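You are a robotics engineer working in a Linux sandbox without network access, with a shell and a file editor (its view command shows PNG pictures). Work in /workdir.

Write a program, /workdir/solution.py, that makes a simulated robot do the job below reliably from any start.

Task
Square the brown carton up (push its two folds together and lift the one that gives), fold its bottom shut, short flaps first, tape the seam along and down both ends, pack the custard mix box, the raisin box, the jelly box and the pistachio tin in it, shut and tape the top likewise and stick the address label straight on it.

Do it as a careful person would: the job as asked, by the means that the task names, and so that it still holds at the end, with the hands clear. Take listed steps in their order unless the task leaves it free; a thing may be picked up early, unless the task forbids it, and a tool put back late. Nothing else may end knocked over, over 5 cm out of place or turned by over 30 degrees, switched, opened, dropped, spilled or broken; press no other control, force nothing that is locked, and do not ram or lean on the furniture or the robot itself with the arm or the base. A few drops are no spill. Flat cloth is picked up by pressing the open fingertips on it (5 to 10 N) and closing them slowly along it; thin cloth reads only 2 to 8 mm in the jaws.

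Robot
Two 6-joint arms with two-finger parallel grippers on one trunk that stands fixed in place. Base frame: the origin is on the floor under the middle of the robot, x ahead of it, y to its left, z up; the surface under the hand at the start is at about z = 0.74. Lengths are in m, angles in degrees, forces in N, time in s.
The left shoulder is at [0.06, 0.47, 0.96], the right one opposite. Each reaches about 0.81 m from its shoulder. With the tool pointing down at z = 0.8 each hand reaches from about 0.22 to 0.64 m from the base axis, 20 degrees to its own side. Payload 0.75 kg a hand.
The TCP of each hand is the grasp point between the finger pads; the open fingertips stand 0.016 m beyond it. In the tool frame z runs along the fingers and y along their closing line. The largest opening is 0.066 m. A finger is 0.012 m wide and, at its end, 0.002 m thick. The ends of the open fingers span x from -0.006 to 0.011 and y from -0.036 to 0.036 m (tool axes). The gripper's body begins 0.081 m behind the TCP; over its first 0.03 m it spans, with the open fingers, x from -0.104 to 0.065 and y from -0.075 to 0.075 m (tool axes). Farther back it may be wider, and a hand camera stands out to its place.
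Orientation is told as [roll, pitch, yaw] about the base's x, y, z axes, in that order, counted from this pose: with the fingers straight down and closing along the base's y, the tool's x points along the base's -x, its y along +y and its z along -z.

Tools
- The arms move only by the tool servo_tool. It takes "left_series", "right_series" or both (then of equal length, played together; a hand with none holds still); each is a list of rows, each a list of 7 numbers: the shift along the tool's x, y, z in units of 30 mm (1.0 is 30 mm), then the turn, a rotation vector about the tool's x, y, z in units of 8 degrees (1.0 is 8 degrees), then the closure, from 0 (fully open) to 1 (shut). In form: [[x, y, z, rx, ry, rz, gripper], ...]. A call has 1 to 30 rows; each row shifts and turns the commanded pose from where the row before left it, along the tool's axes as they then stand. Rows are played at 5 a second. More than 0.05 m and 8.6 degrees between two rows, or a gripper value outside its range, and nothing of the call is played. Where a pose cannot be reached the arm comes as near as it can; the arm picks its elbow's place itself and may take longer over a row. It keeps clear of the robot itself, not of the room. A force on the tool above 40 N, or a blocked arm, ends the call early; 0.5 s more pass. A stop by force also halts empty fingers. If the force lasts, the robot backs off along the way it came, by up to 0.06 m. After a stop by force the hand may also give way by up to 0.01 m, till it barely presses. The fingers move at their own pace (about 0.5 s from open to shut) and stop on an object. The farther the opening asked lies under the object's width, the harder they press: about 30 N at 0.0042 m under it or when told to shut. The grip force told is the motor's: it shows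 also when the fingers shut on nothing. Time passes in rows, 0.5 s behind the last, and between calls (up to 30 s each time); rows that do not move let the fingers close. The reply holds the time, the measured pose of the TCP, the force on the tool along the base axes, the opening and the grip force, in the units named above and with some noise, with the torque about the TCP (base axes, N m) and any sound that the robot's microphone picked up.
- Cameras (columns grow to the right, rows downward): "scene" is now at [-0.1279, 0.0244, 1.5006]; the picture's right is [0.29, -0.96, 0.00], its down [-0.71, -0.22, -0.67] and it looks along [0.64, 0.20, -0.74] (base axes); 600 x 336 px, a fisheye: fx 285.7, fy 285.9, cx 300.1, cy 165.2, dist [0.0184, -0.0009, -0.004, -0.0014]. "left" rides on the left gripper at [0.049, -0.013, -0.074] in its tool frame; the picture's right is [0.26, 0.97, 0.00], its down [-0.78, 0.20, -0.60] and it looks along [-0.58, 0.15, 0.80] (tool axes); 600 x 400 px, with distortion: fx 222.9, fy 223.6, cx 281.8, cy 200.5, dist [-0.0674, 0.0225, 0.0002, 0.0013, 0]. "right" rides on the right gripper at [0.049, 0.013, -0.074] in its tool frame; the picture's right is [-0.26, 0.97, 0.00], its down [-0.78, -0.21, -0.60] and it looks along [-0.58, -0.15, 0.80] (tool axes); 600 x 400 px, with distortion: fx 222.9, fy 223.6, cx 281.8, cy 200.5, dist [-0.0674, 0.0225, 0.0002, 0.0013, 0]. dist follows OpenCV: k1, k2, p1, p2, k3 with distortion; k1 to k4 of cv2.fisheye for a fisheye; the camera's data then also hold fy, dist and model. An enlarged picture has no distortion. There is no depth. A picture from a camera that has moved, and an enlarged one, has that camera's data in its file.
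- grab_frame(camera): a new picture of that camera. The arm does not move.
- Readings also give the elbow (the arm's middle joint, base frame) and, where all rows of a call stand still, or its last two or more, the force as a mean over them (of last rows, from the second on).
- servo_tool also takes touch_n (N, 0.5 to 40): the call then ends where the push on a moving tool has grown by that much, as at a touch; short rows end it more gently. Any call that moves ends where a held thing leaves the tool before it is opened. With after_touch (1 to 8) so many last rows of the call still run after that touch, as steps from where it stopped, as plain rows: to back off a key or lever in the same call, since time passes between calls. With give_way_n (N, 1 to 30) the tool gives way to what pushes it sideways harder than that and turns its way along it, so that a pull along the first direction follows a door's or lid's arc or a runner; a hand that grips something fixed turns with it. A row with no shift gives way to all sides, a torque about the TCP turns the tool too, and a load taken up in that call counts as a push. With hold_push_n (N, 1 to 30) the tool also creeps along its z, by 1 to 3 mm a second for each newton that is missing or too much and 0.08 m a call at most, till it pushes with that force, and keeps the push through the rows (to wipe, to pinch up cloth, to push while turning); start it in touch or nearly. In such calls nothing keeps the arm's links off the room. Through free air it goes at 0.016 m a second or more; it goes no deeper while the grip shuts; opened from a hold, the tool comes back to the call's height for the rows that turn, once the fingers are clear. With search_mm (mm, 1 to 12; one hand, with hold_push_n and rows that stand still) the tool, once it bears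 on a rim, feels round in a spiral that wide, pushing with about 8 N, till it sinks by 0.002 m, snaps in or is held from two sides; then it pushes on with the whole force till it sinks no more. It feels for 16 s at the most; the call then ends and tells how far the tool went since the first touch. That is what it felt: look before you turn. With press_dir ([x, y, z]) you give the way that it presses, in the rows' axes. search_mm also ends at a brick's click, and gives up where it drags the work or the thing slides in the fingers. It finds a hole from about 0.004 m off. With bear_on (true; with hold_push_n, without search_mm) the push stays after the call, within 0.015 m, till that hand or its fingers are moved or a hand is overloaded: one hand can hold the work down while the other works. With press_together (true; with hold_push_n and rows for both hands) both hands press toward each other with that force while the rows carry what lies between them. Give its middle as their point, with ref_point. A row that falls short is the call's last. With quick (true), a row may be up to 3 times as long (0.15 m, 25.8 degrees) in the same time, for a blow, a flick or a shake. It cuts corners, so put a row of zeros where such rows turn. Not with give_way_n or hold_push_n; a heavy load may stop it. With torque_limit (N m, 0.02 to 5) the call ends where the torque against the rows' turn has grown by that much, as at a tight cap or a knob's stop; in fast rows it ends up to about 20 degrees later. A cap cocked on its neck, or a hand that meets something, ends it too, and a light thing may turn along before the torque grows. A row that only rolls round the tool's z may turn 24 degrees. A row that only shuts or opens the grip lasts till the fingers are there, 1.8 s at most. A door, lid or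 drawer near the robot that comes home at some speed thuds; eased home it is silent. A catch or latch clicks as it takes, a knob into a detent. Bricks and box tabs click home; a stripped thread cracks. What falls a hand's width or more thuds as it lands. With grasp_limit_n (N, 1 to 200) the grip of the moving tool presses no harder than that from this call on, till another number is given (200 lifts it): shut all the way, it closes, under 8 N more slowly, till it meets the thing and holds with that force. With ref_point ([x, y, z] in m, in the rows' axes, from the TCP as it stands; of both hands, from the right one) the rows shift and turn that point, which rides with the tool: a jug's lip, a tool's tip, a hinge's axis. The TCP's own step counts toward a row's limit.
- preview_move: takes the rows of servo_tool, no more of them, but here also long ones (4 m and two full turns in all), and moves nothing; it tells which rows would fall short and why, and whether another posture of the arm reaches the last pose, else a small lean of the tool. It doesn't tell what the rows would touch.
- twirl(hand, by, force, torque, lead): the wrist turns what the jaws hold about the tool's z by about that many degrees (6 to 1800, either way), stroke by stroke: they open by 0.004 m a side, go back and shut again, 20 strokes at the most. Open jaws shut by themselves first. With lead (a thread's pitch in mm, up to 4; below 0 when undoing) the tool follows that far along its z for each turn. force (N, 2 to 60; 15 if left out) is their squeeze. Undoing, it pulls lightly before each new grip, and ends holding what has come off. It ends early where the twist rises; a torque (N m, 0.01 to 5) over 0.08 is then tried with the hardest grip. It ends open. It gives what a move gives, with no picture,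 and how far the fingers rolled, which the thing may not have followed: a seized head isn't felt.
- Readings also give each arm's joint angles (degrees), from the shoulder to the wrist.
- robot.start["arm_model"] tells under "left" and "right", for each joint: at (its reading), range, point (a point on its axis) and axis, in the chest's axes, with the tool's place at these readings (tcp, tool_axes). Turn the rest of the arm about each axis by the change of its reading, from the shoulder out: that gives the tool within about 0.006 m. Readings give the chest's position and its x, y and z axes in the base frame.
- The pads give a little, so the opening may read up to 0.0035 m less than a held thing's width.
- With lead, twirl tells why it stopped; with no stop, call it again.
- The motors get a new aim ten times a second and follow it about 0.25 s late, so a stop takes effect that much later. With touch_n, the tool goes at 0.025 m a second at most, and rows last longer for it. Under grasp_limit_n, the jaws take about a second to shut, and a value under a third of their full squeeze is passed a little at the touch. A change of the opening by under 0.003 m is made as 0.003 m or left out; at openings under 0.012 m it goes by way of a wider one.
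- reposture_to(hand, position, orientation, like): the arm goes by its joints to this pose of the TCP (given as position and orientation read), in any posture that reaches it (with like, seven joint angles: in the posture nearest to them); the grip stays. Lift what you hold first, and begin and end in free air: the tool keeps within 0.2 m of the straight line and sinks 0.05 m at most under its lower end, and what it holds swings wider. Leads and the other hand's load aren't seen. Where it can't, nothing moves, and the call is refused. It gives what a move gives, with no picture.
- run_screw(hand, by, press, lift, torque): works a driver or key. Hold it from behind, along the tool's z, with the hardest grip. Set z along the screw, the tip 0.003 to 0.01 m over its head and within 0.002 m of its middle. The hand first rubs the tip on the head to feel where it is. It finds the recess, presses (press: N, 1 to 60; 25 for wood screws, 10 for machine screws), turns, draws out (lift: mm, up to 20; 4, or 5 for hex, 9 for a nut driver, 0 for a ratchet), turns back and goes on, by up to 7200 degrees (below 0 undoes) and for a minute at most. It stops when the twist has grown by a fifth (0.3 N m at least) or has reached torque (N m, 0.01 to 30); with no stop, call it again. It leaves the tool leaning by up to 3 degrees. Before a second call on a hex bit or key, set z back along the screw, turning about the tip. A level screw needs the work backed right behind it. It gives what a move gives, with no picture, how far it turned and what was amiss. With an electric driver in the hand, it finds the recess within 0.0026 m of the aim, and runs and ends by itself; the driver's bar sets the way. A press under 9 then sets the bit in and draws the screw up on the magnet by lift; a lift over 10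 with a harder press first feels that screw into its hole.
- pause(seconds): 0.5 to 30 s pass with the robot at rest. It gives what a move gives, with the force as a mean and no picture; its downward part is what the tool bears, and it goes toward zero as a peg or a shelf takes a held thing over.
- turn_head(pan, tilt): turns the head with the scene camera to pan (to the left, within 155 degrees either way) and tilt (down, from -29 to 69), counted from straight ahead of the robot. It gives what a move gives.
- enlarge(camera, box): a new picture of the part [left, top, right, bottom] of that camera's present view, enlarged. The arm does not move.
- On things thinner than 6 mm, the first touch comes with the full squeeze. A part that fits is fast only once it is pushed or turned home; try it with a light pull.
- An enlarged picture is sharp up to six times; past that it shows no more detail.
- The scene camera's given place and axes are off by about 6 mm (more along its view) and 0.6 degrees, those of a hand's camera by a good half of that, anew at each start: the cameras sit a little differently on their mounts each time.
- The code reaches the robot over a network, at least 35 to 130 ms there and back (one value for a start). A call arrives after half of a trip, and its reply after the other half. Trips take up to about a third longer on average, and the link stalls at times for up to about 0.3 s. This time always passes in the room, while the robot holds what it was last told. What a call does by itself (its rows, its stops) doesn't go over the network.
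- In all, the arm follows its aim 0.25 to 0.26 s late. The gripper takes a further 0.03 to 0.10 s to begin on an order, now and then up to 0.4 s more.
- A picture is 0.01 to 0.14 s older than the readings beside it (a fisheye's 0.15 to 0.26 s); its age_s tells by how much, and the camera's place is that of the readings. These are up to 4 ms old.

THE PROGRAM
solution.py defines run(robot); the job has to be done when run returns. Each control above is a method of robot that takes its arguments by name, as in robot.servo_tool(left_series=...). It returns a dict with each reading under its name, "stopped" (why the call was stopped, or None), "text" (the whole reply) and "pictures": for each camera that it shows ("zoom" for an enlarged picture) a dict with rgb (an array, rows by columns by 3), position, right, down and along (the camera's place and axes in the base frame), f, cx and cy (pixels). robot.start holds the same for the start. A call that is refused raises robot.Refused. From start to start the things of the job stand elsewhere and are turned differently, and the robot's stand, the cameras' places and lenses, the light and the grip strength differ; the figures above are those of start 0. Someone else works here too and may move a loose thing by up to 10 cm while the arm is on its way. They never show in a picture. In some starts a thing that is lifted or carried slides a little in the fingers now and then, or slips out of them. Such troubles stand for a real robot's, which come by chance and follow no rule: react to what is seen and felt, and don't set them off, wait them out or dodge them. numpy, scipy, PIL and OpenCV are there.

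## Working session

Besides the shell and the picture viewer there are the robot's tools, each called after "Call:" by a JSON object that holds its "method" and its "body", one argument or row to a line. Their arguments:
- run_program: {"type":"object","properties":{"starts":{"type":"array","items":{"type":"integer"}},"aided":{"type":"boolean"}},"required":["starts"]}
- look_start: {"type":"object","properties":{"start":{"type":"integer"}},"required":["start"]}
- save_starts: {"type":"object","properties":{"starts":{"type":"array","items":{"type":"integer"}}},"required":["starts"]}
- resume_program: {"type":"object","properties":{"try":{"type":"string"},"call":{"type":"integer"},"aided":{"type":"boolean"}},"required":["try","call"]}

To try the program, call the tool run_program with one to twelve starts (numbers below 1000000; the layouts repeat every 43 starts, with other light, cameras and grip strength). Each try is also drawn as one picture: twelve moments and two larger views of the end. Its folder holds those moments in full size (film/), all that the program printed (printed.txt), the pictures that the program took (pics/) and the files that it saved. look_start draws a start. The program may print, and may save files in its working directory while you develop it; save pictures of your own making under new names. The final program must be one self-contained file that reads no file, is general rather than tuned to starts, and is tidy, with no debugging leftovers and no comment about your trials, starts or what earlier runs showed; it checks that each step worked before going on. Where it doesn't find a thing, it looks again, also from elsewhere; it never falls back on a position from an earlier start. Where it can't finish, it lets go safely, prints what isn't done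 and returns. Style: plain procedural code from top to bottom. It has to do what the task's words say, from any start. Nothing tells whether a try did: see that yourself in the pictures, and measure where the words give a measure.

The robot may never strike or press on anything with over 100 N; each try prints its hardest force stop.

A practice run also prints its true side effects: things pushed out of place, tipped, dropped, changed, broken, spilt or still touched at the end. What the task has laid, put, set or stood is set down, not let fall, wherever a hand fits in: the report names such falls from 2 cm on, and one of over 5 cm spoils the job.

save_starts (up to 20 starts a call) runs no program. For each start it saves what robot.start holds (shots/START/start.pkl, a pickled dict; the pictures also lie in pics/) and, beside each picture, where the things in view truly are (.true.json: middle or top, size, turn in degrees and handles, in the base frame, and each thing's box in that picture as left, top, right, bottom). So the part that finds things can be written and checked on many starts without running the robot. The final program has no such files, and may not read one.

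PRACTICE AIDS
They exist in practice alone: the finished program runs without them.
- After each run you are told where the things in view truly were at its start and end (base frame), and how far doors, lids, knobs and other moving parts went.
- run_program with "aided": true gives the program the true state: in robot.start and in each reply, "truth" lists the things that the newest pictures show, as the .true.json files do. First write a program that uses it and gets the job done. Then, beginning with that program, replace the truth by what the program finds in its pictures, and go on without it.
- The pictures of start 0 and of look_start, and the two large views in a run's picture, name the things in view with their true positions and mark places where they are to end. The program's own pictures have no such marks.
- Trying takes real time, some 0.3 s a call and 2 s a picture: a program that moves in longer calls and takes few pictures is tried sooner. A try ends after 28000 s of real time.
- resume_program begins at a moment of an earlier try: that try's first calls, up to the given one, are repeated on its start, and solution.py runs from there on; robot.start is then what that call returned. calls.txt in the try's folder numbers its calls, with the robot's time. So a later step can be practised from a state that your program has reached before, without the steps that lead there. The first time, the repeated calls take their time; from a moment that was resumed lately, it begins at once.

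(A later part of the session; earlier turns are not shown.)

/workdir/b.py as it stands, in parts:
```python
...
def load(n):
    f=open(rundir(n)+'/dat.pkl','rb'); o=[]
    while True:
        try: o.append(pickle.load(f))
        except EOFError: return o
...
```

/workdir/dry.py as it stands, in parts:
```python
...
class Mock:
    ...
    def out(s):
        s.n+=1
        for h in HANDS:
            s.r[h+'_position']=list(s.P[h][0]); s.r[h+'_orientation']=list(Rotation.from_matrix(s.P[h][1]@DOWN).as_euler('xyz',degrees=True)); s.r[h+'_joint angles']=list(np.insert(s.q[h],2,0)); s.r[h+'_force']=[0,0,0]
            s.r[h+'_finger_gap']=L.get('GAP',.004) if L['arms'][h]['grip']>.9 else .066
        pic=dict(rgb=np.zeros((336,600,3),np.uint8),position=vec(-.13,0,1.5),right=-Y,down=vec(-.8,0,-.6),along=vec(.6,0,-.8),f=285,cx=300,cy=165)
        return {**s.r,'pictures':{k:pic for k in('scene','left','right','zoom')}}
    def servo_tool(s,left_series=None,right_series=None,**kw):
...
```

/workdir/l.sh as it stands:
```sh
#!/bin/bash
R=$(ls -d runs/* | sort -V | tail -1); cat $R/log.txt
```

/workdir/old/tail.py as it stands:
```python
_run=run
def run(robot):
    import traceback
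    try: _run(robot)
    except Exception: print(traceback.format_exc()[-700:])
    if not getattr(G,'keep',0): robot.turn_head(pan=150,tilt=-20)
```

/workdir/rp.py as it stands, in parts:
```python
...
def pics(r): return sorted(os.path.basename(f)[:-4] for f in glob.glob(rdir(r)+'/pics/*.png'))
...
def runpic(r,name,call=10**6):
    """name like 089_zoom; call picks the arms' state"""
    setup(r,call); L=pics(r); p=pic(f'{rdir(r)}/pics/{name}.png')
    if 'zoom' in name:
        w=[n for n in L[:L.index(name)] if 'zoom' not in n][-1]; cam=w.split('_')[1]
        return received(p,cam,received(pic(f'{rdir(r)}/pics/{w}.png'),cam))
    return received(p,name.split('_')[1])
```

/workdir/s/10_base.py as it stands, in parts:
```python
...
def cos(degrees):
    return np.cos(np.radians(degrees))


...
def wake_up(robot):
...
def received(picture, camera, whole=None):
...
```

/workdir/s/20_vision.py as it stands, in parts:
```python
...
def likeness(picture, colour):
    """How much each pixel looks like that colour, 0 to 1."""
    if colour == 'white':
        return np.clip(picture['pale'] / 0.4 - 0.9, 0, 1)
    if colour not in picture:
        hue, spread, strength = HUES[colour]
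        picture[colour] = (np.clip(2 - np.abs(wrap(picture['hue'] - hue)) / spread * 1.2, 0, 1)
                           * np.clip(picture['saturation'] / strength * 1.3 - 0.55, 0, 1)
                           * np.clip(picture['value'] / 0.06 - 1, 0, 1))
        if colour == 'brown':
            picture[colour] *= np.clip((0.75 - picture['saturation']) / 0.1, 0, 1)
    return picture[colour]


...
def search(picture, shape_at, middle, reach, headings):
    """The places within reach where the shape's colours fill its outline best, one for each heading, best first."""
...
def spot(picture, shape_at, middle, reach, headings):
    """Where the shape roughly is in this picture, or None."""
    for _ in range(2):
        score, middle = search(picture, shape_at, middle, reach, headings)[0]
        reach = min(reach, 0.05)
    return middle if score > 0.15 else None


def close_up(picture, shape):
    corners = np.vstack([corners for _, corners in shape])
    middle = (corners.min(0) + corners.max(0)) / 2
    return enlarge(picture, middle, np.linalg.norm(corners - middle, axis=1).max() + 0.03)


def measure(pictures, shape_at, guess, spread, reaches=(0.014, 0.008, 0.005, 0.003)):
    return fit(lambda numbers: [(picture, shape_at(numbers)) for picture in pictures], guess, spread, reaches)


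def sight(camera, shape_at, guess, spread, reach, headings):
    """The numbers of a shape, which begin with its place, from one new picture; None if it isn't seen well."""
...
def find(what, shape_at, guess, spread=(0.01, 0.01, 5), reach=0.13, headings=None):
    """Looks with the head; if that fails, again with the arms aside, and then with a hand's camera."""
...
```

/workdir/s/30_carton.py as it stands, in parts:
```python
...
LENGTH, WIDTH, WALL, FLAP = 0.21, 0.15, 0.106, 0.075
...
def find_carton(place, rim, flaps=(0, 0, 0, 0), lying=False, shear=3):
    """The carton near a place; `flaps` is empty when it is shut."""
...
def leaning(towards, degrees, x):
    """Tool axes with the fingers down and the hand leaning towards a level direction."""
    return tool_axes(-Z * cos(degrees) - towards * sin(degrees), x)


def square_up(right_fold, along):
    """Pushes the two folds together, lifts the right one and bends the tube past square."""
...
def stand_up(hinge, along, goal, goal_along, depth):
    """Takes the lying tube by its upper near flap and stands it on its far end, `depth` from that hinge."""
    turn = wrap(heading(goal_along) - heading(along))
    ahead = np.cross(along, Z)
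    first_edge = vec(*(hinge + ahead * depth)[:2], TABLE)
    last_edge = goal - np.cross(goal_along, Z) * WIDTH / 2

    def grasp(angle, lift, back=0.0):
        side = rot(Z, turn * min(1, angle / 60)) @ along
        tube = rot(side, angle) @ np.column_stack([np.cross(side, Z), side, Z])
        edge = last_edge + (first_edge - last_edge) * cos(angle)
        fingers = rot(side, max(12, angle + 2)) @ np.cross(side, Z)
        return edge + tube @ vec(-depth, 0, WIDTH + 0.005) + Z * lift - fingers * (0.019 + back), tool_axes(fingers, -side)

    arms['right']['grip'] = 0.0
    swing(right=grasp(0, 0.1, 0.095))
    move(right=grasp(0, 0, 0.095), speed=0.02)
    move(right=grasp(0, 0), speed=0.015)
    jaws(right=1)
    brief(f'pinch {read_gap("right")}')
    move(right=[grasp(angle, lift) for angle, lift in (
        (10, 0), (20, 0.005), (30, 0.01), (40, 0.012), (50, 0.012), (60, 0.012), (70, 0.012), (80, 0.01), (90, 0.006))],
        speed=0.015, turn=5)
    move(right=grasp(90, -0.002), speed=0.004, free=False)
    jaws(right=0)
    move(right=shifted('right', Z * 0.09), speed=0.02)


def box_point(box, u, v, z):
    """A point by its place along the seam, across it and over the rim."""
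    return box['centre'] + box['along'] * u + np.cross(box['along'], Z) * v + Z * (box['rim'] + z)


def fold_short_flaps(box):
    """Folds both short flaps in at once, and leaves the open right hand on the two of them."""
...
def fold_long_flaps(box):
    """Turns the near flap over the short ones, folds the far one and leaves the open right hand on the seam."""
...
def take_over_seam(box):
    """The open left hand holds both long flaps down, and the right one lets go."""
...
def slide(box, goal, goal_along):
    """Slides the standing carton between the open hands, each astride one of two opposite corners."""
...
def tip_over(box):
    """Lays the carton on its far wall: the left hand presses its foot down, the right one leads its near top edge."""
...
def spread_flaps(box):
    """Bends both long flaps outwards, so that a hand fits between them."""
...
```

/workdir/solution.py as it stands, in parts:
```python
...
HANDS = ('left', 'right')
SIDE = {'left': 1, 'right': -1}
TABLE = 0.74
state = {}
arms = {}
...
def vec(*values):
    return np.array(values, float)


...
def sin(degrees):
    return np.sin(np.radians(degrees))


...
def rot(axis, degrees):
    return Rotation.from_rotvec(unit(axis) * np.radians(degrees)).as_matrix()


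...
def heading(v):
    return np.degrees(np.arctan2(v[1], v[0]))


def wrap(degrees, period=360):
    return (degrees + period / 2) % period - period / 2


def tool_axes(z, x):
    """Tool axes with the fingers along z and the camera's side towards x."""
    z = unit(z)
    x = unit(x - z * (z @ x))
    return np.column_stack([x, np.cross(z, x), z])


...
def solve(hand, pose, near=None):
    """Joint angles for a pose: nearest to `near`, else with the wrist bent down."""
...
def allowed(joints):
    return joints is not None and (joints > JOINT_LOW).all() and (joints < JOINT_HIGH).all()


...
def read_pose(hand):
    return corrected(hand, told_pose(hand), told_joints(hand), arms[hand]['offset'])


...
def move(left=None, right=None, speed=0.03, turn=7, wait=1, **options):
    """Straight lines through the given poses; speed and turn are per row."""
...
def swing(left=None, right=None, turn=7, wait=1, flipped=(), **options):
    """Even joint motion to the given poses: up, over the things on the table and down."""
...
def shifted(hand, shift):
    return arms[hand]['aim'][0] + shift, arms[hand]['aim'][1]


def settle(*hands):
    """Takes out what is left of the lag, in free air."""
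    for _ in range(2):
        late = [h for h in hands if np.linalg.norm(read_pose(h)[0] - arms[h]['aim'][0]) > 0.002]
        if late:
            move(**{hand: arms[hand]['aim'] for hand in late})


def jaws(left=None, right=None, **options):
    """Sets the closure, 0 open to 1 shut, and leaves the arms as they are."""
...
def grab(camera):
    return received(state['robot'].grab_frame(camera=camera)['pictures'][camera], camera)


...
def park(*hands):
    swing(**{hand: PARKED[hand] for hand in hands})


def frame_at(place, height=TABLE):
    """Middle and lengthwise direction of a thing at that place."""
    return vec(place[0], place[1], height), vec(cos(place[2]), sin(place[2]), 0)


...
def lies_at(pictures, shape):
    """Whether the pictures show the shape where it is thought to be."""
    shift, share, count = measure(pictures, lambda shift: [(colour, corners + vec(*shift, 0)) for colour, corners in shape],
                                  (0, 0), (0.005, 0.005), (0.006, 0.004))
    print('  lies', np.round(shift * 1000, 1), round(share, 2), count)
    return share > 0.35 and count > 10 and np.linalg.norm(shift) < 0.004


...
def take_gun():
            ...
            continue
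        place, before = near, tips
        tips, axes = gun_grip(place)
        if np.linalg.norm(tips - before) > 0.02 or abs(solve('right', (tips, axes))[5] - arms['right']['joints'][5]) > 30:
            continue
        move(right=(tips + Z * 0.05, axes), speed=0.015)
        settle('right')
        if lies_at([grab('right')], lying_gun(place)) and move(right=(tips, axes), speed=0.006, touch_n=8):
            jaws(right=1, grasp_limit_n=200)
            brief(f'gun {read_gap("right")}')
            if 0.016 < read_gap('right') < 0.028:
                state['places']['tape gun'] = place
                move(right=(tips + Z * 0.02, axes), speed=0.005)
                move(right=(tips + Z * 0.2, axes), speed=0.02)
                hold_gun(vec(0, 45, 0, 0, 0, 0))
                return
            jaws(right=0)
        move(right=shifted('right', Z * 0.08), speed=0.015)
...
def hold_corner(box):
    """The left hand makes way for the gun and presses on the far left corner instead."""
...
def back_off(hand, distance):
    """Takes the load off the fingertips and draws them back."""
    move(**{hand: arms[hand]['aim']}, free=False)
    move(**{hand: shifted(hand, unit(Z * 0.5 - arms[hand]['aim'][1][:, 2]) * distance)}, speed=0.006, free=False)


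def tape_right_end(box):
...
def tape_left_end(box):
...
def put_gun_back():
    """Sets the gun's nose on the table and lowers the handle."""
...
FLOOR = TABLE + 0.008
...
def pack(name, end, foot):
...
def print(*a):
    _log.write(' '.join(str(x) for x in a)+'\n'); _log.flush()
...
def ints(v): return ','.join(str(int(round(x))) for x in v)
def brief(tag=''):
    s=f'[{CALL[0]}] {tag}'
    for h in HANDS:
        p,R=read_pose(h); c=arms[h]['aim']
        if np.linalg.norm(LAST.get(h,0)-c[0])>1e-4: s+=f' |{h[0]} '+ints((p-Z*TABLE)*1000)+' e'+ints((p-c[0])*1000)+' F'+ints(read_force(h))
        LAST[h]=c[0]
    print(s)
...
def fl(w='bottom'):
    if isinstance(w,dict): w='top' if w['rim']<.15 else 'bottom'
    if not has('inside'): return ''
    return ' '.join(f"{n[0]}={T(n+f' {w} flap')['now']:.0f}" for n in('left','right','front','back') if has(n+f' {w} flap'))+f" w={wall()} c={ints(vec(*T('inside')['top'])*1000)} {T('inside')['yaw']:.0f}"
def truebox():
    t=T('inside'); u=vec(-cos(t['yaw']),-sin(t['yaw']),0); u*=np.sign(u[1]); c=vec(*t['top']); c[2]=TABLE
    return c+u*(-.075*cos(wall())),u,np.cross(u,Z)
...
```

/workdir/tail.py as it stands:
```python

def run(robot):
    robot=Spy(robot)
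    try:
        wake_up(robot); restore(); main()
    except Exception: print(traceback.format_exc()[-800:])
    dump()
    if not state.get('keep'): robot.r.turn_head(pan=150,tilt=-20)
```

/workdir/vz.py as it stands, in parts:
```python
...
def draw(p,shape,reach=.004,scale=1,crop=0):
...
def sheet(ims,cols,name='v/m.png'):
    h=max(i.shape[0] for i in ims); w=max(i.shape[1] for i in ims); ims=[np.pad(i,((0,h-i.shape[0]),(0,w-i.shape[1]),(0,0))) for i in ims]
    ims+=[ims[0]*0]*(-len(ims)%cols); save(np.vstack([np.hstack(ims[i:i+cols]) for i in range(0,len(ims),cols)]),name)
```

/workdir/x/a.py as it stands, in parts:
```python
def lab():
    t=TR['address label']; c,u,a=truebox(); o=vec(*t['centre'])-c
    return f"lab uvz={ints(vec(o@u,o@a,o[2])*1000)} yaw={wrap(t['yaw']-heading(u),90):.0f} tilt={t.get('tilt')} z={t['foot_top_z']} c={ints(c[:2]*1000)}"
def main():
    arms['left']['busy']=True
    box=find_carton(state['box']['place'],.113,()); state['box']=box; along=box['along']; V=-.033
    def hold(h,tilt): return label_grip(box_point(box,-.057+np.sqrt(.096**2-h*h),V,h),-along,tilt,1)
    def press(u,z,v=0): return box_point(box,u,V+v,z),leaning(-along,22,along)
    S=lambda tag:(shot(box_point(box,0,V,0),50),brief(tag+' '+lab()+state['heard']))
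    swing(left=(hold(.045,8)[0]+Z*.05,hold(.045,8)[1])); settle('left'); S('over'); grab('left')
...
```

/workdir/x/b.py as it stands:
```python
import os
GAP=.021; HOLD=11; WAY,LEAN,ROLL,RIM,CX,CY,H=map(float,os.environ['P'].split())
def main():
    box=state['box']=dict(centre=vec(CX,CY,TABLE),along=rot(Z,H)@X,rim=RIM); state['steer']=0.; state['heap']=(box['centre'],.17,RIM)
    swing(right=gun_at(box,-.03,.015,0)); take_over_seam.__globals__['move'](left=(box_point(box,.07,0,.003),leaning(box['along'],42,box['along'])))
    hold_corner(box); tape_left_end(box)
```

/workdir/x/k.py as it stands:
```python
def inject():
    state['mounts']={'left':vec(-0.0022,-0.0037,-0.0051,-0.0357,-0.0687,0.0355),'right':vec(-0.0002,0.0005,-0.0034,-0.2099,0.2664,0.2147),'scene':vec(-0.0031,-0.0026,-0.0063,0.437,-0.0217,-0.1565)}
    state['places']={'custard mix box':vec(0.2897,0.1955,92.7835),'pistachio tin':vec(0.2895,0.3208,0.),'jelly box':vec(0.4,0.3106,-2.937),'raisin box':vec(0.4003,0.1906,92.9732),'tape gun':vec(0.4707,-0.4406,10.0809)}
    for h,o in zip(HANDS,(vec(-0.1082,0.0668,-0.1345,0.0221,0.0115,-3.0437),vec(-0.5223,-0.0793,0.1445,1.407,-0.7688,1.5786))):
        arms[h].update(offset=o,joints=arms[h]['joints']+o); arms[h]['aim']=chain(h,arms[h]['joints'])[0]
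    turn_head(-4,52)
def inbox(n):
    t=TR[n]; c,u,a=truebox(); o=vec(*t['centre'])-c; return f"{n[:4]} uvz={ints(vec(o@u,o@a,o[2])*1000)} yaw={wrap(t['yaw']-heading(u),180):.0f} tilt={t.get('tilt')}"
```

View /workdir/v/m.png

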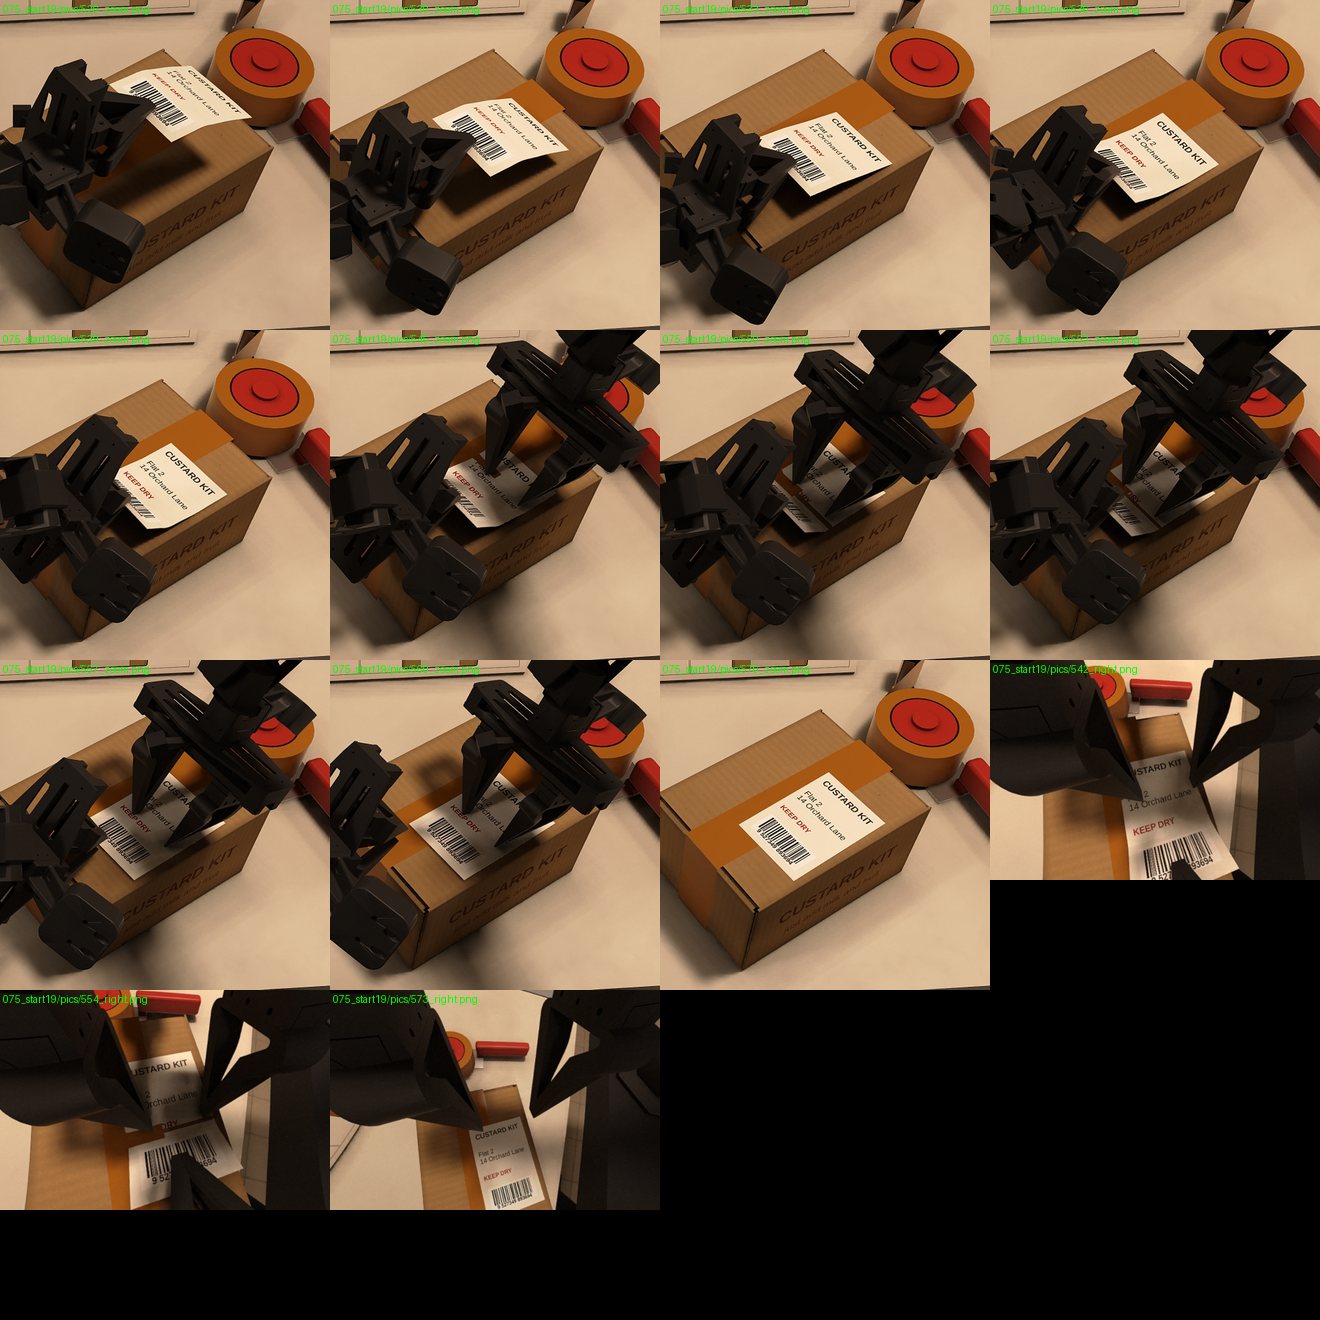

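```bash
cd /workdir; cat rp.py; cat > s/60_label.py <<'E'
# ---------------------------------------------------------------- the label
# Its place is the middle of its free end, and its heading points to the other end.

FEEDER, LABEL_PINCH = TABLE + 0.075, 0.017
FLAT_LABEL, HANGING_LABEL = ((0, 0), (0.114, 0)), ((0, 0.002), (0.035, -0.004), (0.105, -0.041))


def label_shape(place, height=FEEDER, profile=FLAT_LABEL):
    end, along = frame_at(place, height)
    return [('white', np.array([end + along * u + np.cross(Z, along) * v + Z * z for u, z in profile for v in (-0.038, 0.038)]))]


def label_grip(hand, point, along, tilt, slip=np.zeros(3)):
    """The fingertips one over the other, pointing along the label; `slip` is their shift and turn in its plane."""
    frame = rot(np.cross(Z, along), tilt) @ rot(Z, heading(along))
    return point + frame @ vec(*slip[:2], 0), frame @ rot(Z, slip[2]) @ tool_axes(X, Y * SIDE[hand])


def take_label():
    """Pinches the end that juts out of the feeder and peels the label off. Gives the hand that holds it."""
    place = find('label', label_shape, vec(0.53, 0.05, 0), reach=0.35)
    for _ in range(4):
        end, along = frame_at(place, FEEDER)
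        hand = 'left' if allowed(solve('left', label_grip('left', end + along * 0.05 + Z * 0.1, along, 0))) else 'right'

        def grip(depth, up=0.0, tilt=22):
            return {hand: label_grip(hand, end + along * depth + Z * up, along, tilt)}

        arms[hand]['grip'] = 0.0
        swing(**grip(-0.05, 0.06))
        move(**grip(-0.012, 0.004), speed=0.015)
        settle(hand)
        if lies_at([close_up(grab('scene'), label_shape(place))], label_shape(place)):
            move(**grip(0.015), speed=0.008, touch_n=8)
            settle(hand)
            jaws(**{hand: 1}, grasp_limit_n=200)
            move(**{hand: [grip(*stage)[hand] for stage in ((0.016, 0.015, 18), (0.02, 0.03, 10), (0.028, 0.05, 8))]},
                 speed=0.006, free=False)
            move(**grip(-0.12, 0.13, 8), speed=0.015)
            if not lies_at([close_up(grab('scene'), label_shape(place))], label_shape(place)):
                return hand
            jaws(**{hand: 0})
        move(**grip(-0.08, 0.08), speed=0.02)
        park(hand)
        place = find('label', label_shape, place)
    raise RuntimeError('the label cannot be taken from its feeder')


def stick_label(box, hand):
    """Lays the label along the near half of the top; the other hand pins it there and presses it on."""
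    other, side = HANDS[hand == 'left'], SIDE[hand]
    along = box['along'] * -side
    middle, slip = box_point(box, 0, -0.032, 0), np.zeros(3)

    def hold(height, tilt, up=0.0):
        point = middle + along * (0.06 - np.sqrt(0.096 ** 2 - height ** 2)) + Z * (height + up)
        return {hand: label_grip(hand, point, along, tilt, slip)}

    def press(u):
        axes = leaning(along, 22 if other == 'right' else 42, box['along'])
        move(**{other: [shifted(other, Z * 0.012), (middle + along * u + Z * 0.014, axes)]}, speed=0.01, free=False, wait=0)
        move(**{other: (middle + along * u, axes)}, speed=0.005, free=False, push={other: -Z * 8})

    swing(**hold(0.045, 8, 0.06))
    move(**hold(0.045, 8, 0.008), speed=0.012)
    settle(hand)
    tips = read_pose(hand)[0]
    wanted = vec(*(tips - along * LABEL_PINCH)[:2], heading(along))
    found = sight('scene', lambda place: label_shape(place, tips[2], HANGING_LABEL), wanted, (0.004, 0.004, 6), 0.02,
                  wanted[2] + np.arange(-24, 25, 6))
    if found is None:
        raise RuntimeError('the label is not seen in the hand')
    offset = rot(Z, -found[2]) @ (tips - frame_at(found)[0])
    slip = vec(offset[0] - LABEL_PINCH, offset[1], wanted[2] - found[2])
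    print('slip', slip)
    for height, tilt in ((0.045, 8), (0.03, 14), (0.018, 25), (0.009, 36)):
        move(**hold(height, tilt), speed=0.005, turn=3)
    arms[other]['grip'] = 0.35
    swing(**{other: (middle + along * 0.03 + Z * 0.06, leaning(along, 22 if other == 'right' else 42, box['along']))})
    for u in (0.045, 0.022, 0):
        press(u)
    jaws(**{hand: 0.8})
    move(**{hand: shifted(hand, Z * 0.012 - along * 0.03)}, speed=0.004, free=False)
    move(**{hand: shifted(hand, Z * 0.04 - along * 0.04)}, speed=0.015)
    park(hand)
    for u in (-0.022, -0.047):
        press(u)
    back_off(other, 0.015)
    move(**{other: shifted(other, Z * 0.06)})
    park(other)
    wanted = vec(*(middle - along * 0.057)[:2], heading(along))
    found = find('label', lambda place: label_shape(place, middle[2]), wanted, reach=0.04)
    if abs(wrap(found[2] - wanted[2], 180)) > 6:
        raise RuntimeError('the label sits askew')
E
cat > s/70_job.py <<'E'
# ---------------------------------------------------------------- the job

BENCH, TIPPING = vec(0.375, -0.21, 122), vec(0.295, -0.17, 94)
BOTTOM_UP, UPRIGHT, SHUT = WALL + FLAP, WALL + 0.004, 0.003


def open_carton():
    middle, along = frame_at(state['places']['carton'])
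    along = along * np.sign(along[1])
    square_up(middle - along * 0.18, along)
    park(*HANDS)
    rim = middle - along * 0.045 - np.cross(along, Z) * WALL / 2
    state['box'] = find_carton(vec(*rim[:2], heading(along)), BOTTOM_UP, lying=True, shear=10)
    brief('lying ' + fl('bottom'))


def stand_carton(rim):
    box = state['box']
    stand_up(box['centre'] + box['along'] * WIDTH / 2 * sin(box['shear']), box['along'], *frame_at(BENCH), rim)
    park(*HANDS)
    state['box'] = find_carton(BENCH, rim)
    brief('stands ' + fl(state['box']))


def find_shut():
    box = state['box']
    state['box'] = dict(find_carton(box['place'], box['rim'] + SHUT, ()), rim=box['rim'])
    return state['box']


def seal():
    box = state['box']
    fold_short_flaps(box)
    fold_long_flaps(box)
    take_over_seam(box)
    arms['left']['busy'] = True
    park('right')
    box = find_shut()
    take_gun()
    tape_right_end(box)
    hold_corner(box)
    tape_left_end(box)
    put_gun_back()
    back_off('left', 0.05)
    arms['left']['busy'] = False
    park(*HANDS)
    find_shut()
    brief('sealed ' + fl(state['box']))


def turn_over():
    slide(state['box'], *frame_at(TIPPING))
    park(*HANDS)
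    state['box']['place'] = TIPPING
    box = find_shut()
    tip_over(box)
    park(*HANDS)
    rim = box['centre'] + np.cross(box['along'], Z) * 0.105
    state['box'] = find_carton(vec(*rim[:2], box['place'][2]), UPRIGHT, lying=True)
    brief('tipped ' + fl('top'))
    stand_carton(UPRIGHT)


def pack_all():
    spread_flaps(state['box'])
    for name, end, foot in (('custard mix box', -1, 0), ('pistachio tin', 1, 0), ('jelly box', -1, 0.042), ('raisin box', 1, 0.043)):
        park(*HANDS)
        state['box'] = find_carton(state['box']['place'], UPRIGHT, (0, 0, -20, -25))
        pack(name, end, FLOOR + foot)
        print(inbox(name))
    park(*HANDS)
    state['box'] = find_carton(state['box']['place'], UPRIGHT, (0, 0, -20, -25))


def label_carton():
    hand = take_label()
    arms[hand]['busy'] = True
    stick_label(find_shut(), hand)
    print(lab())
E
python3 - <<'E'
s=open('s/20_vision.py').read()
s=s.replace("return np.clip(picture['pale'] / 0.4 - 0.9, 0, 1)","return np.clip(picture['pale'] / 0.3 - 1, 0, 1) * np.clip(2 - picture['saturation'] / 0.11, 0, 1)")
open('s/20_vision.py','w').write(s)
s=open('s/30_carton.py').read()
s=s.replace("    jaws(right=1)\n    brief(f'pinch","    jaws(right=1, grasp_limit_n=200)\n    brief(f'pinch")
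open('s/30_carton.py','w').write(s)
s=open('x/k.py').read()
s+='''def lab():
    t=TR['address label']; c,u,a=truebox(); o=vec(*t['centre'])-c
    return f"lab uvz={ints(vec(o@u,o@a,o[2])*1000)} yaw={wrap(t['yaw']-heading(u),90):.0f} tilt={t.get('tilt')} z={t['foot_top_z']} c={ints(c[:2]*1000)}"
STAGES=[survey,open_carton,lambda:stand_carton(BOTTOM_UP),seal,turn_over,pack_all,seal,label_carton]
def stages(a=0,b=9):
    for i,f in list(enumerate(STAGES))[a:b]:
        print(f'== stage {i} at [{CALL[0]}] t={state["reply"]["time_s"]}'); f()
    print(f'== end at [{CALL[0]}]')
'''
open('x/k.py','w').write(s)
E
echo "def main(): stages()" > x/a.py; ./b.py k,a; grep -n "pack(" runs/068*/solution.py | tail -3
```

```text
from vz import *
def rdir(r): return r if '/' in str(r) else sorted(glob.glob(f'/workdir/runs/{r}*'))[0]
def pics(r): return sorted(os.path.basename(f)[:-4] for f in glob.glob(rdir(r)+'/pics/*.png'))
def setup(r,call=10**6):
    d=[x for x in loadf(rdir(r)+'/dat.pkl') if x[0]<=call][-1]; arms.update(d[1]); state.update(d[4]); state['reply']=d[2]; return d
def runpic(r,name,call=10**6):
    """name like 089_zoom; call picks the arms' state"""
    setup(r,call); L=pics(r); p=pic(f'{rdir(r)}/pics/{name}.png')
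    if 'zoom' in name:
        w=[n for n in L[:L.index(name)] if 'zoom' not in n][-1]; cam=w.split('_')[1]
        return received(p,cam,received(pic(f'{rdir(r)}/pics/{w}.png'),cam))
    return received(p,name.split('_')[1])
721:    return unpack(numbers), share
1112:def pack(name, end, foot):
1201:        pack(n,e,FLOOR+f); park('right'); grab('scene'); print(inbox(n),fl('top'))
```

```bash
cd /workdir; cat vz.py | head -40; ls runs/075_start19/pics/*.png | tail -28 | xargs -n1 basename | tr '\n' ' '; cat > /tmp/t.py <<'E'
from rp import *
R='075'
L=pics(R); Zs=[n for n in L if 'zoom' in n][-11:]
def prev(n): return L[L.index(n)-1]
for n,tips,prof in ((Zs[0],vec(.330,-.208,.949),HANGING_LABEL),(Zs[1],vec(.329,-.208,.904),HANGING_LABEL),(Zs[-1],vec(.323,-.195,.85),FLAT_LABEL)):
    along=-vec(cos(118.9),sin(118.9),0); w=vec(*(tips-along*.017)[:2],heading(along)); f=lambda p:label_shape(p,tips[2],prof)
    s=spot(runpic(R,prev(n)),f,w,.02,w[2]+np.arange(-24,25,6)); print(w,s)
    print(measure([runpic(R,n)],f,s,(.004,.004,6)))
for k in range(20):
    wake_up(type('R',(),{'start':pickle.load(open(f'shots/{k}/start.pkl','rb'))}))
    p=received(state['reply']['pictures']['scene'],'scene'); t=[x for x in json.load(open(f'shots/{k}/pics/000_scene.true.json'))['things'] if x['name']=='address label'][0]
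    h=t['yaw']+90; tr=vec(*(vec(*t['centre'][:2])-.057*vec(cos(h),sin(h))),h)
    r=search(p,label_shape,vec(.53,.05,0),.35,np.arange(-42,43,6))[0]; print(k,round(r[0],2),np.round((r[1]-tr)*(1000,1000,1)))
E
PYTHONPATH=. python3 /tmp/t.py
```

```text
from cal import *
COL={'custard mix box':'yellow','raisin box':'purple','jelly box':'red','pistachio tin':'green'}
def tshape(things,carton=True):
    S=[]
    for t in things:
        if t['name'] in COL:
            top=vec(*t['centre'])+Z*t['size'][2]/2
            S.append((COL[t['name']],drum(top,Z,.0275,.043) if 'tin' in t['name'] else block(top,vec(cos(t['yaw']),sin(t['yaw']),0),t['size'])))
        if t['name']=='brown carton' and carton:
            a=-vec(cos(t['yaw']),sin(t['yaw']),0); S.append(('brown',block(vec(*t['centre'][:2],.75)-a*.075,a,(.364,.264,.01))))
    return S
def draw(p,shape,reach=.004,scale=1,crop=0):
    im=cv2.resize(p['rgb'],None,fx=scale,fy=scale,interpolation=cv2.INTER_CUBIC)
    f,n=contour(p,shape,3)
    if not f: return im
    P=project(p,contour_points(shape,f))
    for u,v in (P+.5)*scale-.5: cv2.circle(im,(int(round(u)),int(round(v))),0,(0,255,255),-1)
    for u,v in (match_edges(p,shape,reach)[2]+.5)*scale-.5: cv2.circle(im,(int(round(u)),int(round(v))),0,(0,0,255),-1)
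    if crop:
        c=((P.min(0)+P.max(0))/2*scale).astype(int); im=np.pad(im,((crop,crop),(crop,crop),(0,0)))[c[1]+crop//2:c[1]+crop*3//2,c[0]+crop//2:c[0]+crop*3//2]
    return im
def sheet(ims,cols,name='v/m.png'):
    h=max(i.shape[0] for i in ims); w=max(i.shape[1] for i in ims); ims=[np.pad(i,((0,h-i.shape[0]),(0,w-i.shape[1]),(0,0))) for i in ims]
    ims+=[ims[0]*0]*(-len(ims)%cols); save(np.vstack([np.hstack(ims[i:i+cols]) for i in range(0,len(ims),cols)]),name)
520_scene.png 521_zoom.png 525_scene.png 526_zoom.png 527_left.png 529_scene.png 530_zoom.png 532_scene.png 533_zoom.png 535_scene.png 536_zoom.png 538_scene.png 539_zoom.png 542_right.png 544_scene.png 545_zoom.png 549_scene.png 550_zoom.png 552_scene.png 553_zoom.png 554_right.png 556_scene.png 557_zoom.png 559_scene.png 560_zoom.png 573_right.png 575_scene.png 576_zoom.png Traceback (most recent call last):
  File "/tmp/t.py", line 1, in <module>
    from rp import *
  File "/workdir/rp.py", line 1, in <module>
    from vz import *
  File "/workdir/vz.py", line 1, in <module>
    from cal import *
  File "/workdir/cal.py", line 1, in <module>
    from ortho import *
  File "/workdir/ortho.py", line 1, in <module>
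    from dl import *
  File "/workdir/dl.py", line 3, in <module>
    exec(B.sources())
    ~~~~^^^^^^^^^^^^^
  File "<string>", line 1, in <module>
ModuleNotFoundError: No module named 'cv2'
```

```bash
cd /workdir; cp /tmp/t.py t.py; python3 t.py
```

```text
[  0.3218  -0.1931 -61.1   ] [  0.3302  -0.1973 -61.1   ]
(array([  0.3278,  -0.1992, -58.8421]), 0.6153846153846154, 40)
[  0.3208  -0.1931 -61.1   ] [  0.3292  -0.1931 -61.1   ]
(array([  0.3274,  -0.1987, -59.6181]), 0.7611940298507462, 51)
[  0.3148  -0.1801 -61.1   ] [  0.3193  -0.1801 -61.1   ]
(array([  0.3159,  -0.1797, -59.6374]), 1.0, 85)
0 0.87 [ 7.  7. -2.]
1 0.72 [5. 5. 2.]
2 0.87 [ 3. 10. -1.]
3 0.72 [15.  1. -2.]
4 0.88 [9. 0. 2.]
5 0.85 [-13.   6.   1.]
6 0.85 [-15. -13.   1.]
7 0.84 [ -4. -12.   8.]
8 0.81 [10.  8.  3.]
9 0.85 [13. -0.  2.]
10 0.87 [ 1. -5.  0.]
11 0.64 [-133.  -25.  -32.]
12 0.81 [ 5. 16. -1.]
13 0.83 [-9. -5.  1.]
14 0.73 [ 4. -2.  0.]
15 0.68 [-309.  -60.   23.]
16 0.79 [19. -1.  1.]
17 0.71 [-6. 21. -1.]
18 0.85 [-1. -4.  3.]
19 0.9 [-12.  -5.   0.]
```

```bash
cd /workdir; cat > t.py <<'E'
from rp import *
R='075'
L=pics(R); Zs=[n for n in L if 'zoom' in n][-11:]
ims=[]
for n,tips,prof in ((Zs[0],vec(.330,-.208,.949),HANGING_LABEL),(Zs[1],vec(.329,-.208,.904),HANGING_LABEL)):
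    along=-vec(cos(118.9),sin(118.9),0); w=vec(*(tips-along*.017)[:2],heading(along)); f=lambda p:label_shape(p,tips[2],prof)
    p=runpic(R,n); ims.append(draw(p,f(w),.008))
sheet(ims,2)
E
python3 t.py
```

```text
(no output)
```

View /workdir/v/m.png

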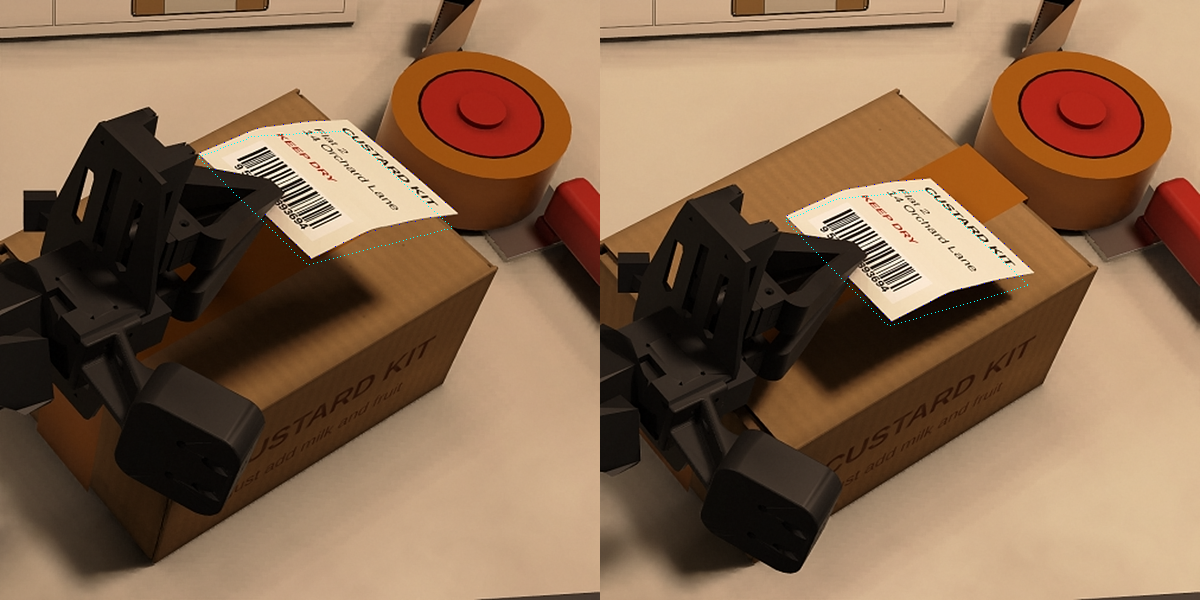

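```bash
cd /workdir; python3 - <<'E'
s=open('s/60_label.py').read()
a=s.index("FLAT_LABEL, HANGING"); b=s.index("def label_grip")
s=s[:a]+'''

def label_shape(place, height=FEEDER, slopes=(0, 0, 0)):
    """The label as three strips, each with its own slope."""
    end, along = frame_at(place, height)
    ends = np.cumsum([end] + [(along * cos(slope) - Z * sin(slope)) * 0.038 for slope in slopes], 0)
    return [('white', np.array([point + np.cross(Z, along) * v for point in pair for v in (-0.038, 0.038)]))
            for pair in zip(ends, ends[1:])]


'''+s[b:]
s=s.replace("""    wanted = vec(*(tips - along * LABEL_PINCH)[:2], heading(along))
    found = sight('scene', lambda place: label_shape(place, tips[2], HANGING_LABEL), wanted, (0.004, 0.004, 6), 0.02,
                  wanted[2] + np.arange(-24, 25, 6))
""","""    wanted = vec(*(tips - along * LABEL_PINCH)[:2], heading(along), 24, 29)
    found = sight('scene', lambda numbers: label_shape(numbers, tips[2] + 0.003, (8, *numbers[3:])), wanted,
                  (0.004, 0.004, 6, 6, 6), 0.02, wanted[2] + np.arange(-24, 25, 6))
""")
open('s/60_label.py','w').write(s)
E
cat > t.py <<'E'
from rp import *
R='075'
L=pics(R); Zs=[n for n in L if 'zoom' in n][-11:]
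def prev(n): return L[L.index(n)-1]
for n,tips in ((Zs[0],vec(.330,-.208,.949)),(Zs[1],vec(.329,-.208,.904))):
    along=-vec(cos(118.9),sin(118.9),0); w=vec(*(tips-along*.017)[:2],heading(along),24,29); f=lambda p:label_shape(p,tips[2]+.003,(8,*p[3:]))
    s=spot(runpic(R,prev(n)),lambda p:f(np.append(p,w[3:])),w,.02,w[2]+np.arange(-24,25,6)); print(w,s)
    print(measure([runpic(R,n)],f,np.append(s,w[3:]),(.004,.004,6,6,6)))
E
python3 t.py; ./b.py k,a
```

```text
[  0.3218  -0.1931 -61.1     24.      29.    ] [  0.326   -0.1931 -61.1   ]
(array([  0.3242,  -0.1945, -60.4013,  24.3792,  27.0622]), 0.9193548387096774, 57)
[  0.3208  -0.1931 -61.1     24.      29.    ] [  0.325   -0.1931 -61.1   ]
(array([  0.3232,  -0.1943, -60.9759,  23.1352,  27.7494]), 0.96875, 62)
```

Call:
{"method": "run_program", "body": {
  "starts": [19],
  "aided": true
}}

```text
start 19: the program ran to its end; ended at 1112 s after 505 calls; force stops 0; side effects: none; picture: runs/076_start19/film.png
truly, at the start (base frame, m): brown carton middle [0.397, -0.025, 0.742], turned -90.0 degrees; custard mix box middle [0.288, 0.195, 0.771], turned -87.0 degrees; brown carton inside top [0.35, -0.025, 0.818], turned -90.0 degrees; raisin box middle [0.398, 0.19, 0.765], turned -87.0 degrees; jelly box middle [0.398, 0.31, 0.764], turned -3.0 degrees; pistachio tin middle [0.288, 0.32, 0.771], turned -90.0 degrees; address label middle [0.572, 0.2, 0.815], turned -90.0 degrees; brown carton left bottom flap middle [0.31, 0.005, 0.748], turned to 0.0 degrees (shut 90.0, open 0.0); brown carton front bottom flap middle [0.306, -0.025, 0.742], turned to 0.0 degrees (shut 90.0, open 0.0); brown carton left wall middle [0.397, 0.005, 0.748], turned to 2.0 degrees (shut 90.0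, open 0.0); brown carton back bottom flap middle [0.306, -0.175, 0.751], turned to 0.0 degrees (shut 90.0, open 0.0); brown carton back wall middle [0.397, -0.175, 0.751], turned to 178.0 degrees (shut 90.0, open 0.0); brown carton left top flap middle [0.485, 0.005, 0.748], turned to 0.0 degrees (shut 90.0, open 0.0); brown carton front top flap middle [0.489, -0.025, 0.742], turned to 0.0 degrees (shut 90.0, open 0.0); brown carton back top flap middle [0.489, -0.175, 0.751], turned to 0.0 degrees (shut 90.0, open 0.0); goods board middle [0.348, 0.25, 0.745], turned -90.0 degrees
truly, at the end (base frame, m): brown carton middle [0.435, -0.176, 0.795], turned -58.0 degrees; raisin box middle [0.343, -0.176, 0.805], turned 122.0 degrees; jelly box middle [0.394, -0.255, 0.803], turned -57.0 degrees; address label middle [0.346, -0.232, 0.85], turned -147.0 degrees; goods board middle [0.348, 0.25, 0.745], turned -90.0 degrees; red tape gun middle [0.475, -0.428, 0.769], turned 15.0 degrees; brown carton right top flap middle [0.407, -0.276, 0.844], turned to 89.8 degrees (shut 90.0, open 0.0); brown carton right wall middle [0.427, -0.308, 0.795], turned to 89.4 degrees (shut 90.0, open 0.0); brown carton back top flap middle [0.338, -0.238, 0.848], turned to 90.1 degrees (shut 90.0, open 0.0); brown carton back wall middle [0.306, -0.259, 0.795], turned to 90.6 degrees (shut 90.0, open 0.0)
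truly, parts that move: brown carton left bottom flap turns from 90 (shut) to 0 (open) degrees: 0 at the start, 0 to 96.6 on the way, 89.7 at the end; brown carton front bottom flap turns from 90 (shut) to 0 (open) degrees: 0 at the start, -3.8 to 90.3 on the way, 90 at the end; brown carton left wall turns from 90 (shut) to 0 (open) degrees: 2 at the start, 2 to 134.7 on the way, 89.4 at the end; brown carton back bottom flap turns from 90 (shut) to 0 (open) degrees: 0 at the start, -7.7 to 90.3 on the way, 90 at the end; brown carton back wall turns from 90 (shut) to 0 (open) degrees: 178 at the start, 45.3 to 178 on the way, 90.6 at the end; brown carton left top flap turns from 90 (shut) to 0 (open) degrees: 0 at the start, 0 to 93.6 on the way, 89.8 at the end; brown carton front top flap turns from 90 (shut) to 0 (open) degrees: 0 at the start, -52.6 to 90.3 on the way, 90.1 at the end; brown carton back top flap turns from 90 (shut) to 0 (open) degrees: 0 at the start, -48.7 to 90.3 on the way, 90.1 at the end
```

```bash
cd /workdir; ./l.sh | cut -c1-170 | grep -E "==|seen|STOP|SHORT|Error|stands|sealed|lying|tipped|uvz|pinch|slip|snap"
```

```text
== stage 0 at [0] t=0.0
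[4] seen 1 scene 281,190 [92.7] 0.99 81
[6] seen 2 scene 281,314 [0.] 0.77 30
[8] seen 3 scene 389,303 [-3.2] 1.00 65
[10] seen 4 scene 389,185 [92.6] 0.96 51
[12] seen 5 scene 386,-100 [89.7] 0.50 152
[14] seen 6 scene 454,-437 [10.1] 0.75 76
== stage 1 at [51] t=108.3
[78] seen 7 scene 355,-145 [90.5  1.9 -2.8 -2.1  0.  -2.6] 0.87 176
[78] lying l=-0 r=0 f=0 b=0 w=91.8 c=354,-147,818 -90 |l 329,498,261 e-1,-2,1 F4,0,0 |r 300,-639,253 e0,1,-7 F3,-2,1
== stage 2 at [78] t=177.8
[82] pinch 0.0027 |r 337,-138,159 e1,5,0 F-1,-2,3
[89] seen 8 scene 382,-215 [122.9  -1.2  -3.1  -1.2  -1.7  -0.6] 0.84 213
[89] stands l=0 r=-0 f=0 b=-2 w=88.7 c=379,-213,916 -57 |r 300,-638,253 e0,2,-7 F2,-1,0
== stage 3 at [89] t=204.4
[103] pinch 0.0026 l=96 r=96 f=-0 b=-1 w=87.7 c=383,-212,916 -54 |l 282,-204,227 e0,-1,0 F-2,5,1
[123] seen 9 scene 379,-216 [121.1  -0.6] 0.78 121
[126] seen 10 right 469,-439 [10.3] 0.75 78
[140] seen 11 scene 610,46146 [ 0.5  0.  -0.  -0. ] 0.62 113
[140] seen 12 right 610,46146 [ 0.5  0.  -0.  -0. ] 0.62 113
[167] 0.122 -0.041999999999999996 snap 111,0,-37 L401,-136,931 true=128,-4,-46 dR=-1,0,-4 c=382,-220
[181] seen 13 scene 381,-218 [121.1  -2.6] 0.77 137
[181] sealed l=90 r=90 f=90 b=90 w=89.4 c=382,-219,916 -59 |l 322,496,257 e-8,-4,-3 F4,0,0 |r 297,-642,258 e-3,-2,-2 F2,0,-2
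== stage 4 at [181] t=408.8
[193] seen 14 scene 294,-169 [96.4 -1.6] 0.83 106
[213] seen 15 scene 384,-162 [97.7  0.6 -1.6 -0.6 -5.5  3.7] 0.81 171
[213] tipped l=-0 r=0 f=0 b=1 w=89.4 c=481,-147,819 -82 |l 329,496,259 e-1,-4,-1 F4,0,0 |r 295,-637,256 e-5,3,-4 F4,-2,1
[217] pinch 0.0026 |r 365,-160,158 e-1,4,0 F0,-3,2
[224] seen 16 scene 379,-212 [122.5   0.3  -1.7  -0.3  -0.1   0.3] 0.91 201
[224] stands l=-0 r=0 f=-1 b=1 w=89.4 c=380,-212,748 -58 |r 299,-633,256 e-1,7,-4 F4,-2,0
== stage 5 at [224] t=495.2
[236] seen 17 scene 371,-218 [123.8  -0.    0.   -0.3 -26.3 -26.3] 0.87 171
[238] seen 18 left 289,195 [93.2  0.7] 0.73 61
[252] seen 19 right 295,-32 [1.1 0.7] 0.91 62
cust uvz=-43,-13,28 yaw=0 tilt=0
[267] seen 20 scene 372,-218 [123.8   0.    0.   -0.1 -26.3 -26.3] 0.88 173
[269] seen 21 left 289,320 [0.  0.8] 0.88 28
[284] seen 22 right 287,-36 [0.  0.7] 0.82 23
[292] seen 23 right 386,-13 [0.  0.7] 0.81 13
[294] seen 24 right 385,-12 [0.  0.7] 0.81 22
pist uvz=51,-13,29 yaw=-87 tilt=0
[309] seen 25 scene 371,-220 [124.3   0.1   0.    0.  -26.1 -26.4] 0.89 176
[311] seen 26 left 399,310 [-2.9  0.8] 1.00 71
[326] seen 27 right 294,-35 [0.9 0.7] 0.98 58
jell uvz=-46,-11,63 yaw=1 tilt=0
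[340] seen 28 scene 371,-220 [124.2   0.1   0.   -0.2 -26.3 -26.3] 0.87 174
[342] seen 29 left 399,190 [93.1  0.8] 0.80 52
[355] seen 30 right 294,-35 [0.6 0.7] 1.00 44
rais uvz=48,-14,65 yaw=1 tilt=0
[370] seen 31 scene 371,-219 [124.2   0.    0.   -0.2 -26.3 -26.3] 0.88 175
== stage 6 at [370] t=837.4
[385] pinch 0.0024 l=92 r=92 f=-29 b=-26 w=89.4 c=380,-212,748 -57 |l 255,-221,150 e1,1,-1 F-1,5,2
[405] seen 32 scene 367,-214 [121.3   1.3] 0.89 97
[408] seen 33 right 474,-432 [15.1] 0.81 95
[420] seen 34 scene 220,47879 [ 0.4  0.  -0.   0. ] 0.60 116
[420] seen 35 right 220,47879 [ 0.4  0.  -0.   0. ] 0.60 116
[446] 0.122 -0.041999999999999996 snap, rip, snap, rip 103,0,-35 L390,-134,857 true=123,-14,-47 dR=-1,-1,-6 c=380,-213
[460] seen 36 scene 369,-218 [121.5  -1.5] 0.83 124
[460] sealed l=90 r=90 f=90 b=90 w=89.4 c=380,-212,748 -57 |l 327,496,259 e-3,-4,-1 F2,1,0 |r 296,-638,254 e-4,2,-6 F2,-2,-1
== stage 7 at [460] t=1037.8
[462] seen 37 scene 516,200 [0.] 1.00 76
[475] seen 38 scene 369,-218 [121.4  -1.7] 0.82 122
[479] seen 39 scene 322,-201 [-58.5  24.   27.6] 0.97 60
slip [-0.002  -0.0021 -0.1063]
[504] seen 40 scene 316,-184 [-56.9] 1.00 83
lab uvz=3,-39,110 yaw=0 tilt=0 z=[0.85, 0.85] c=380,-213
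== end at [504]
```

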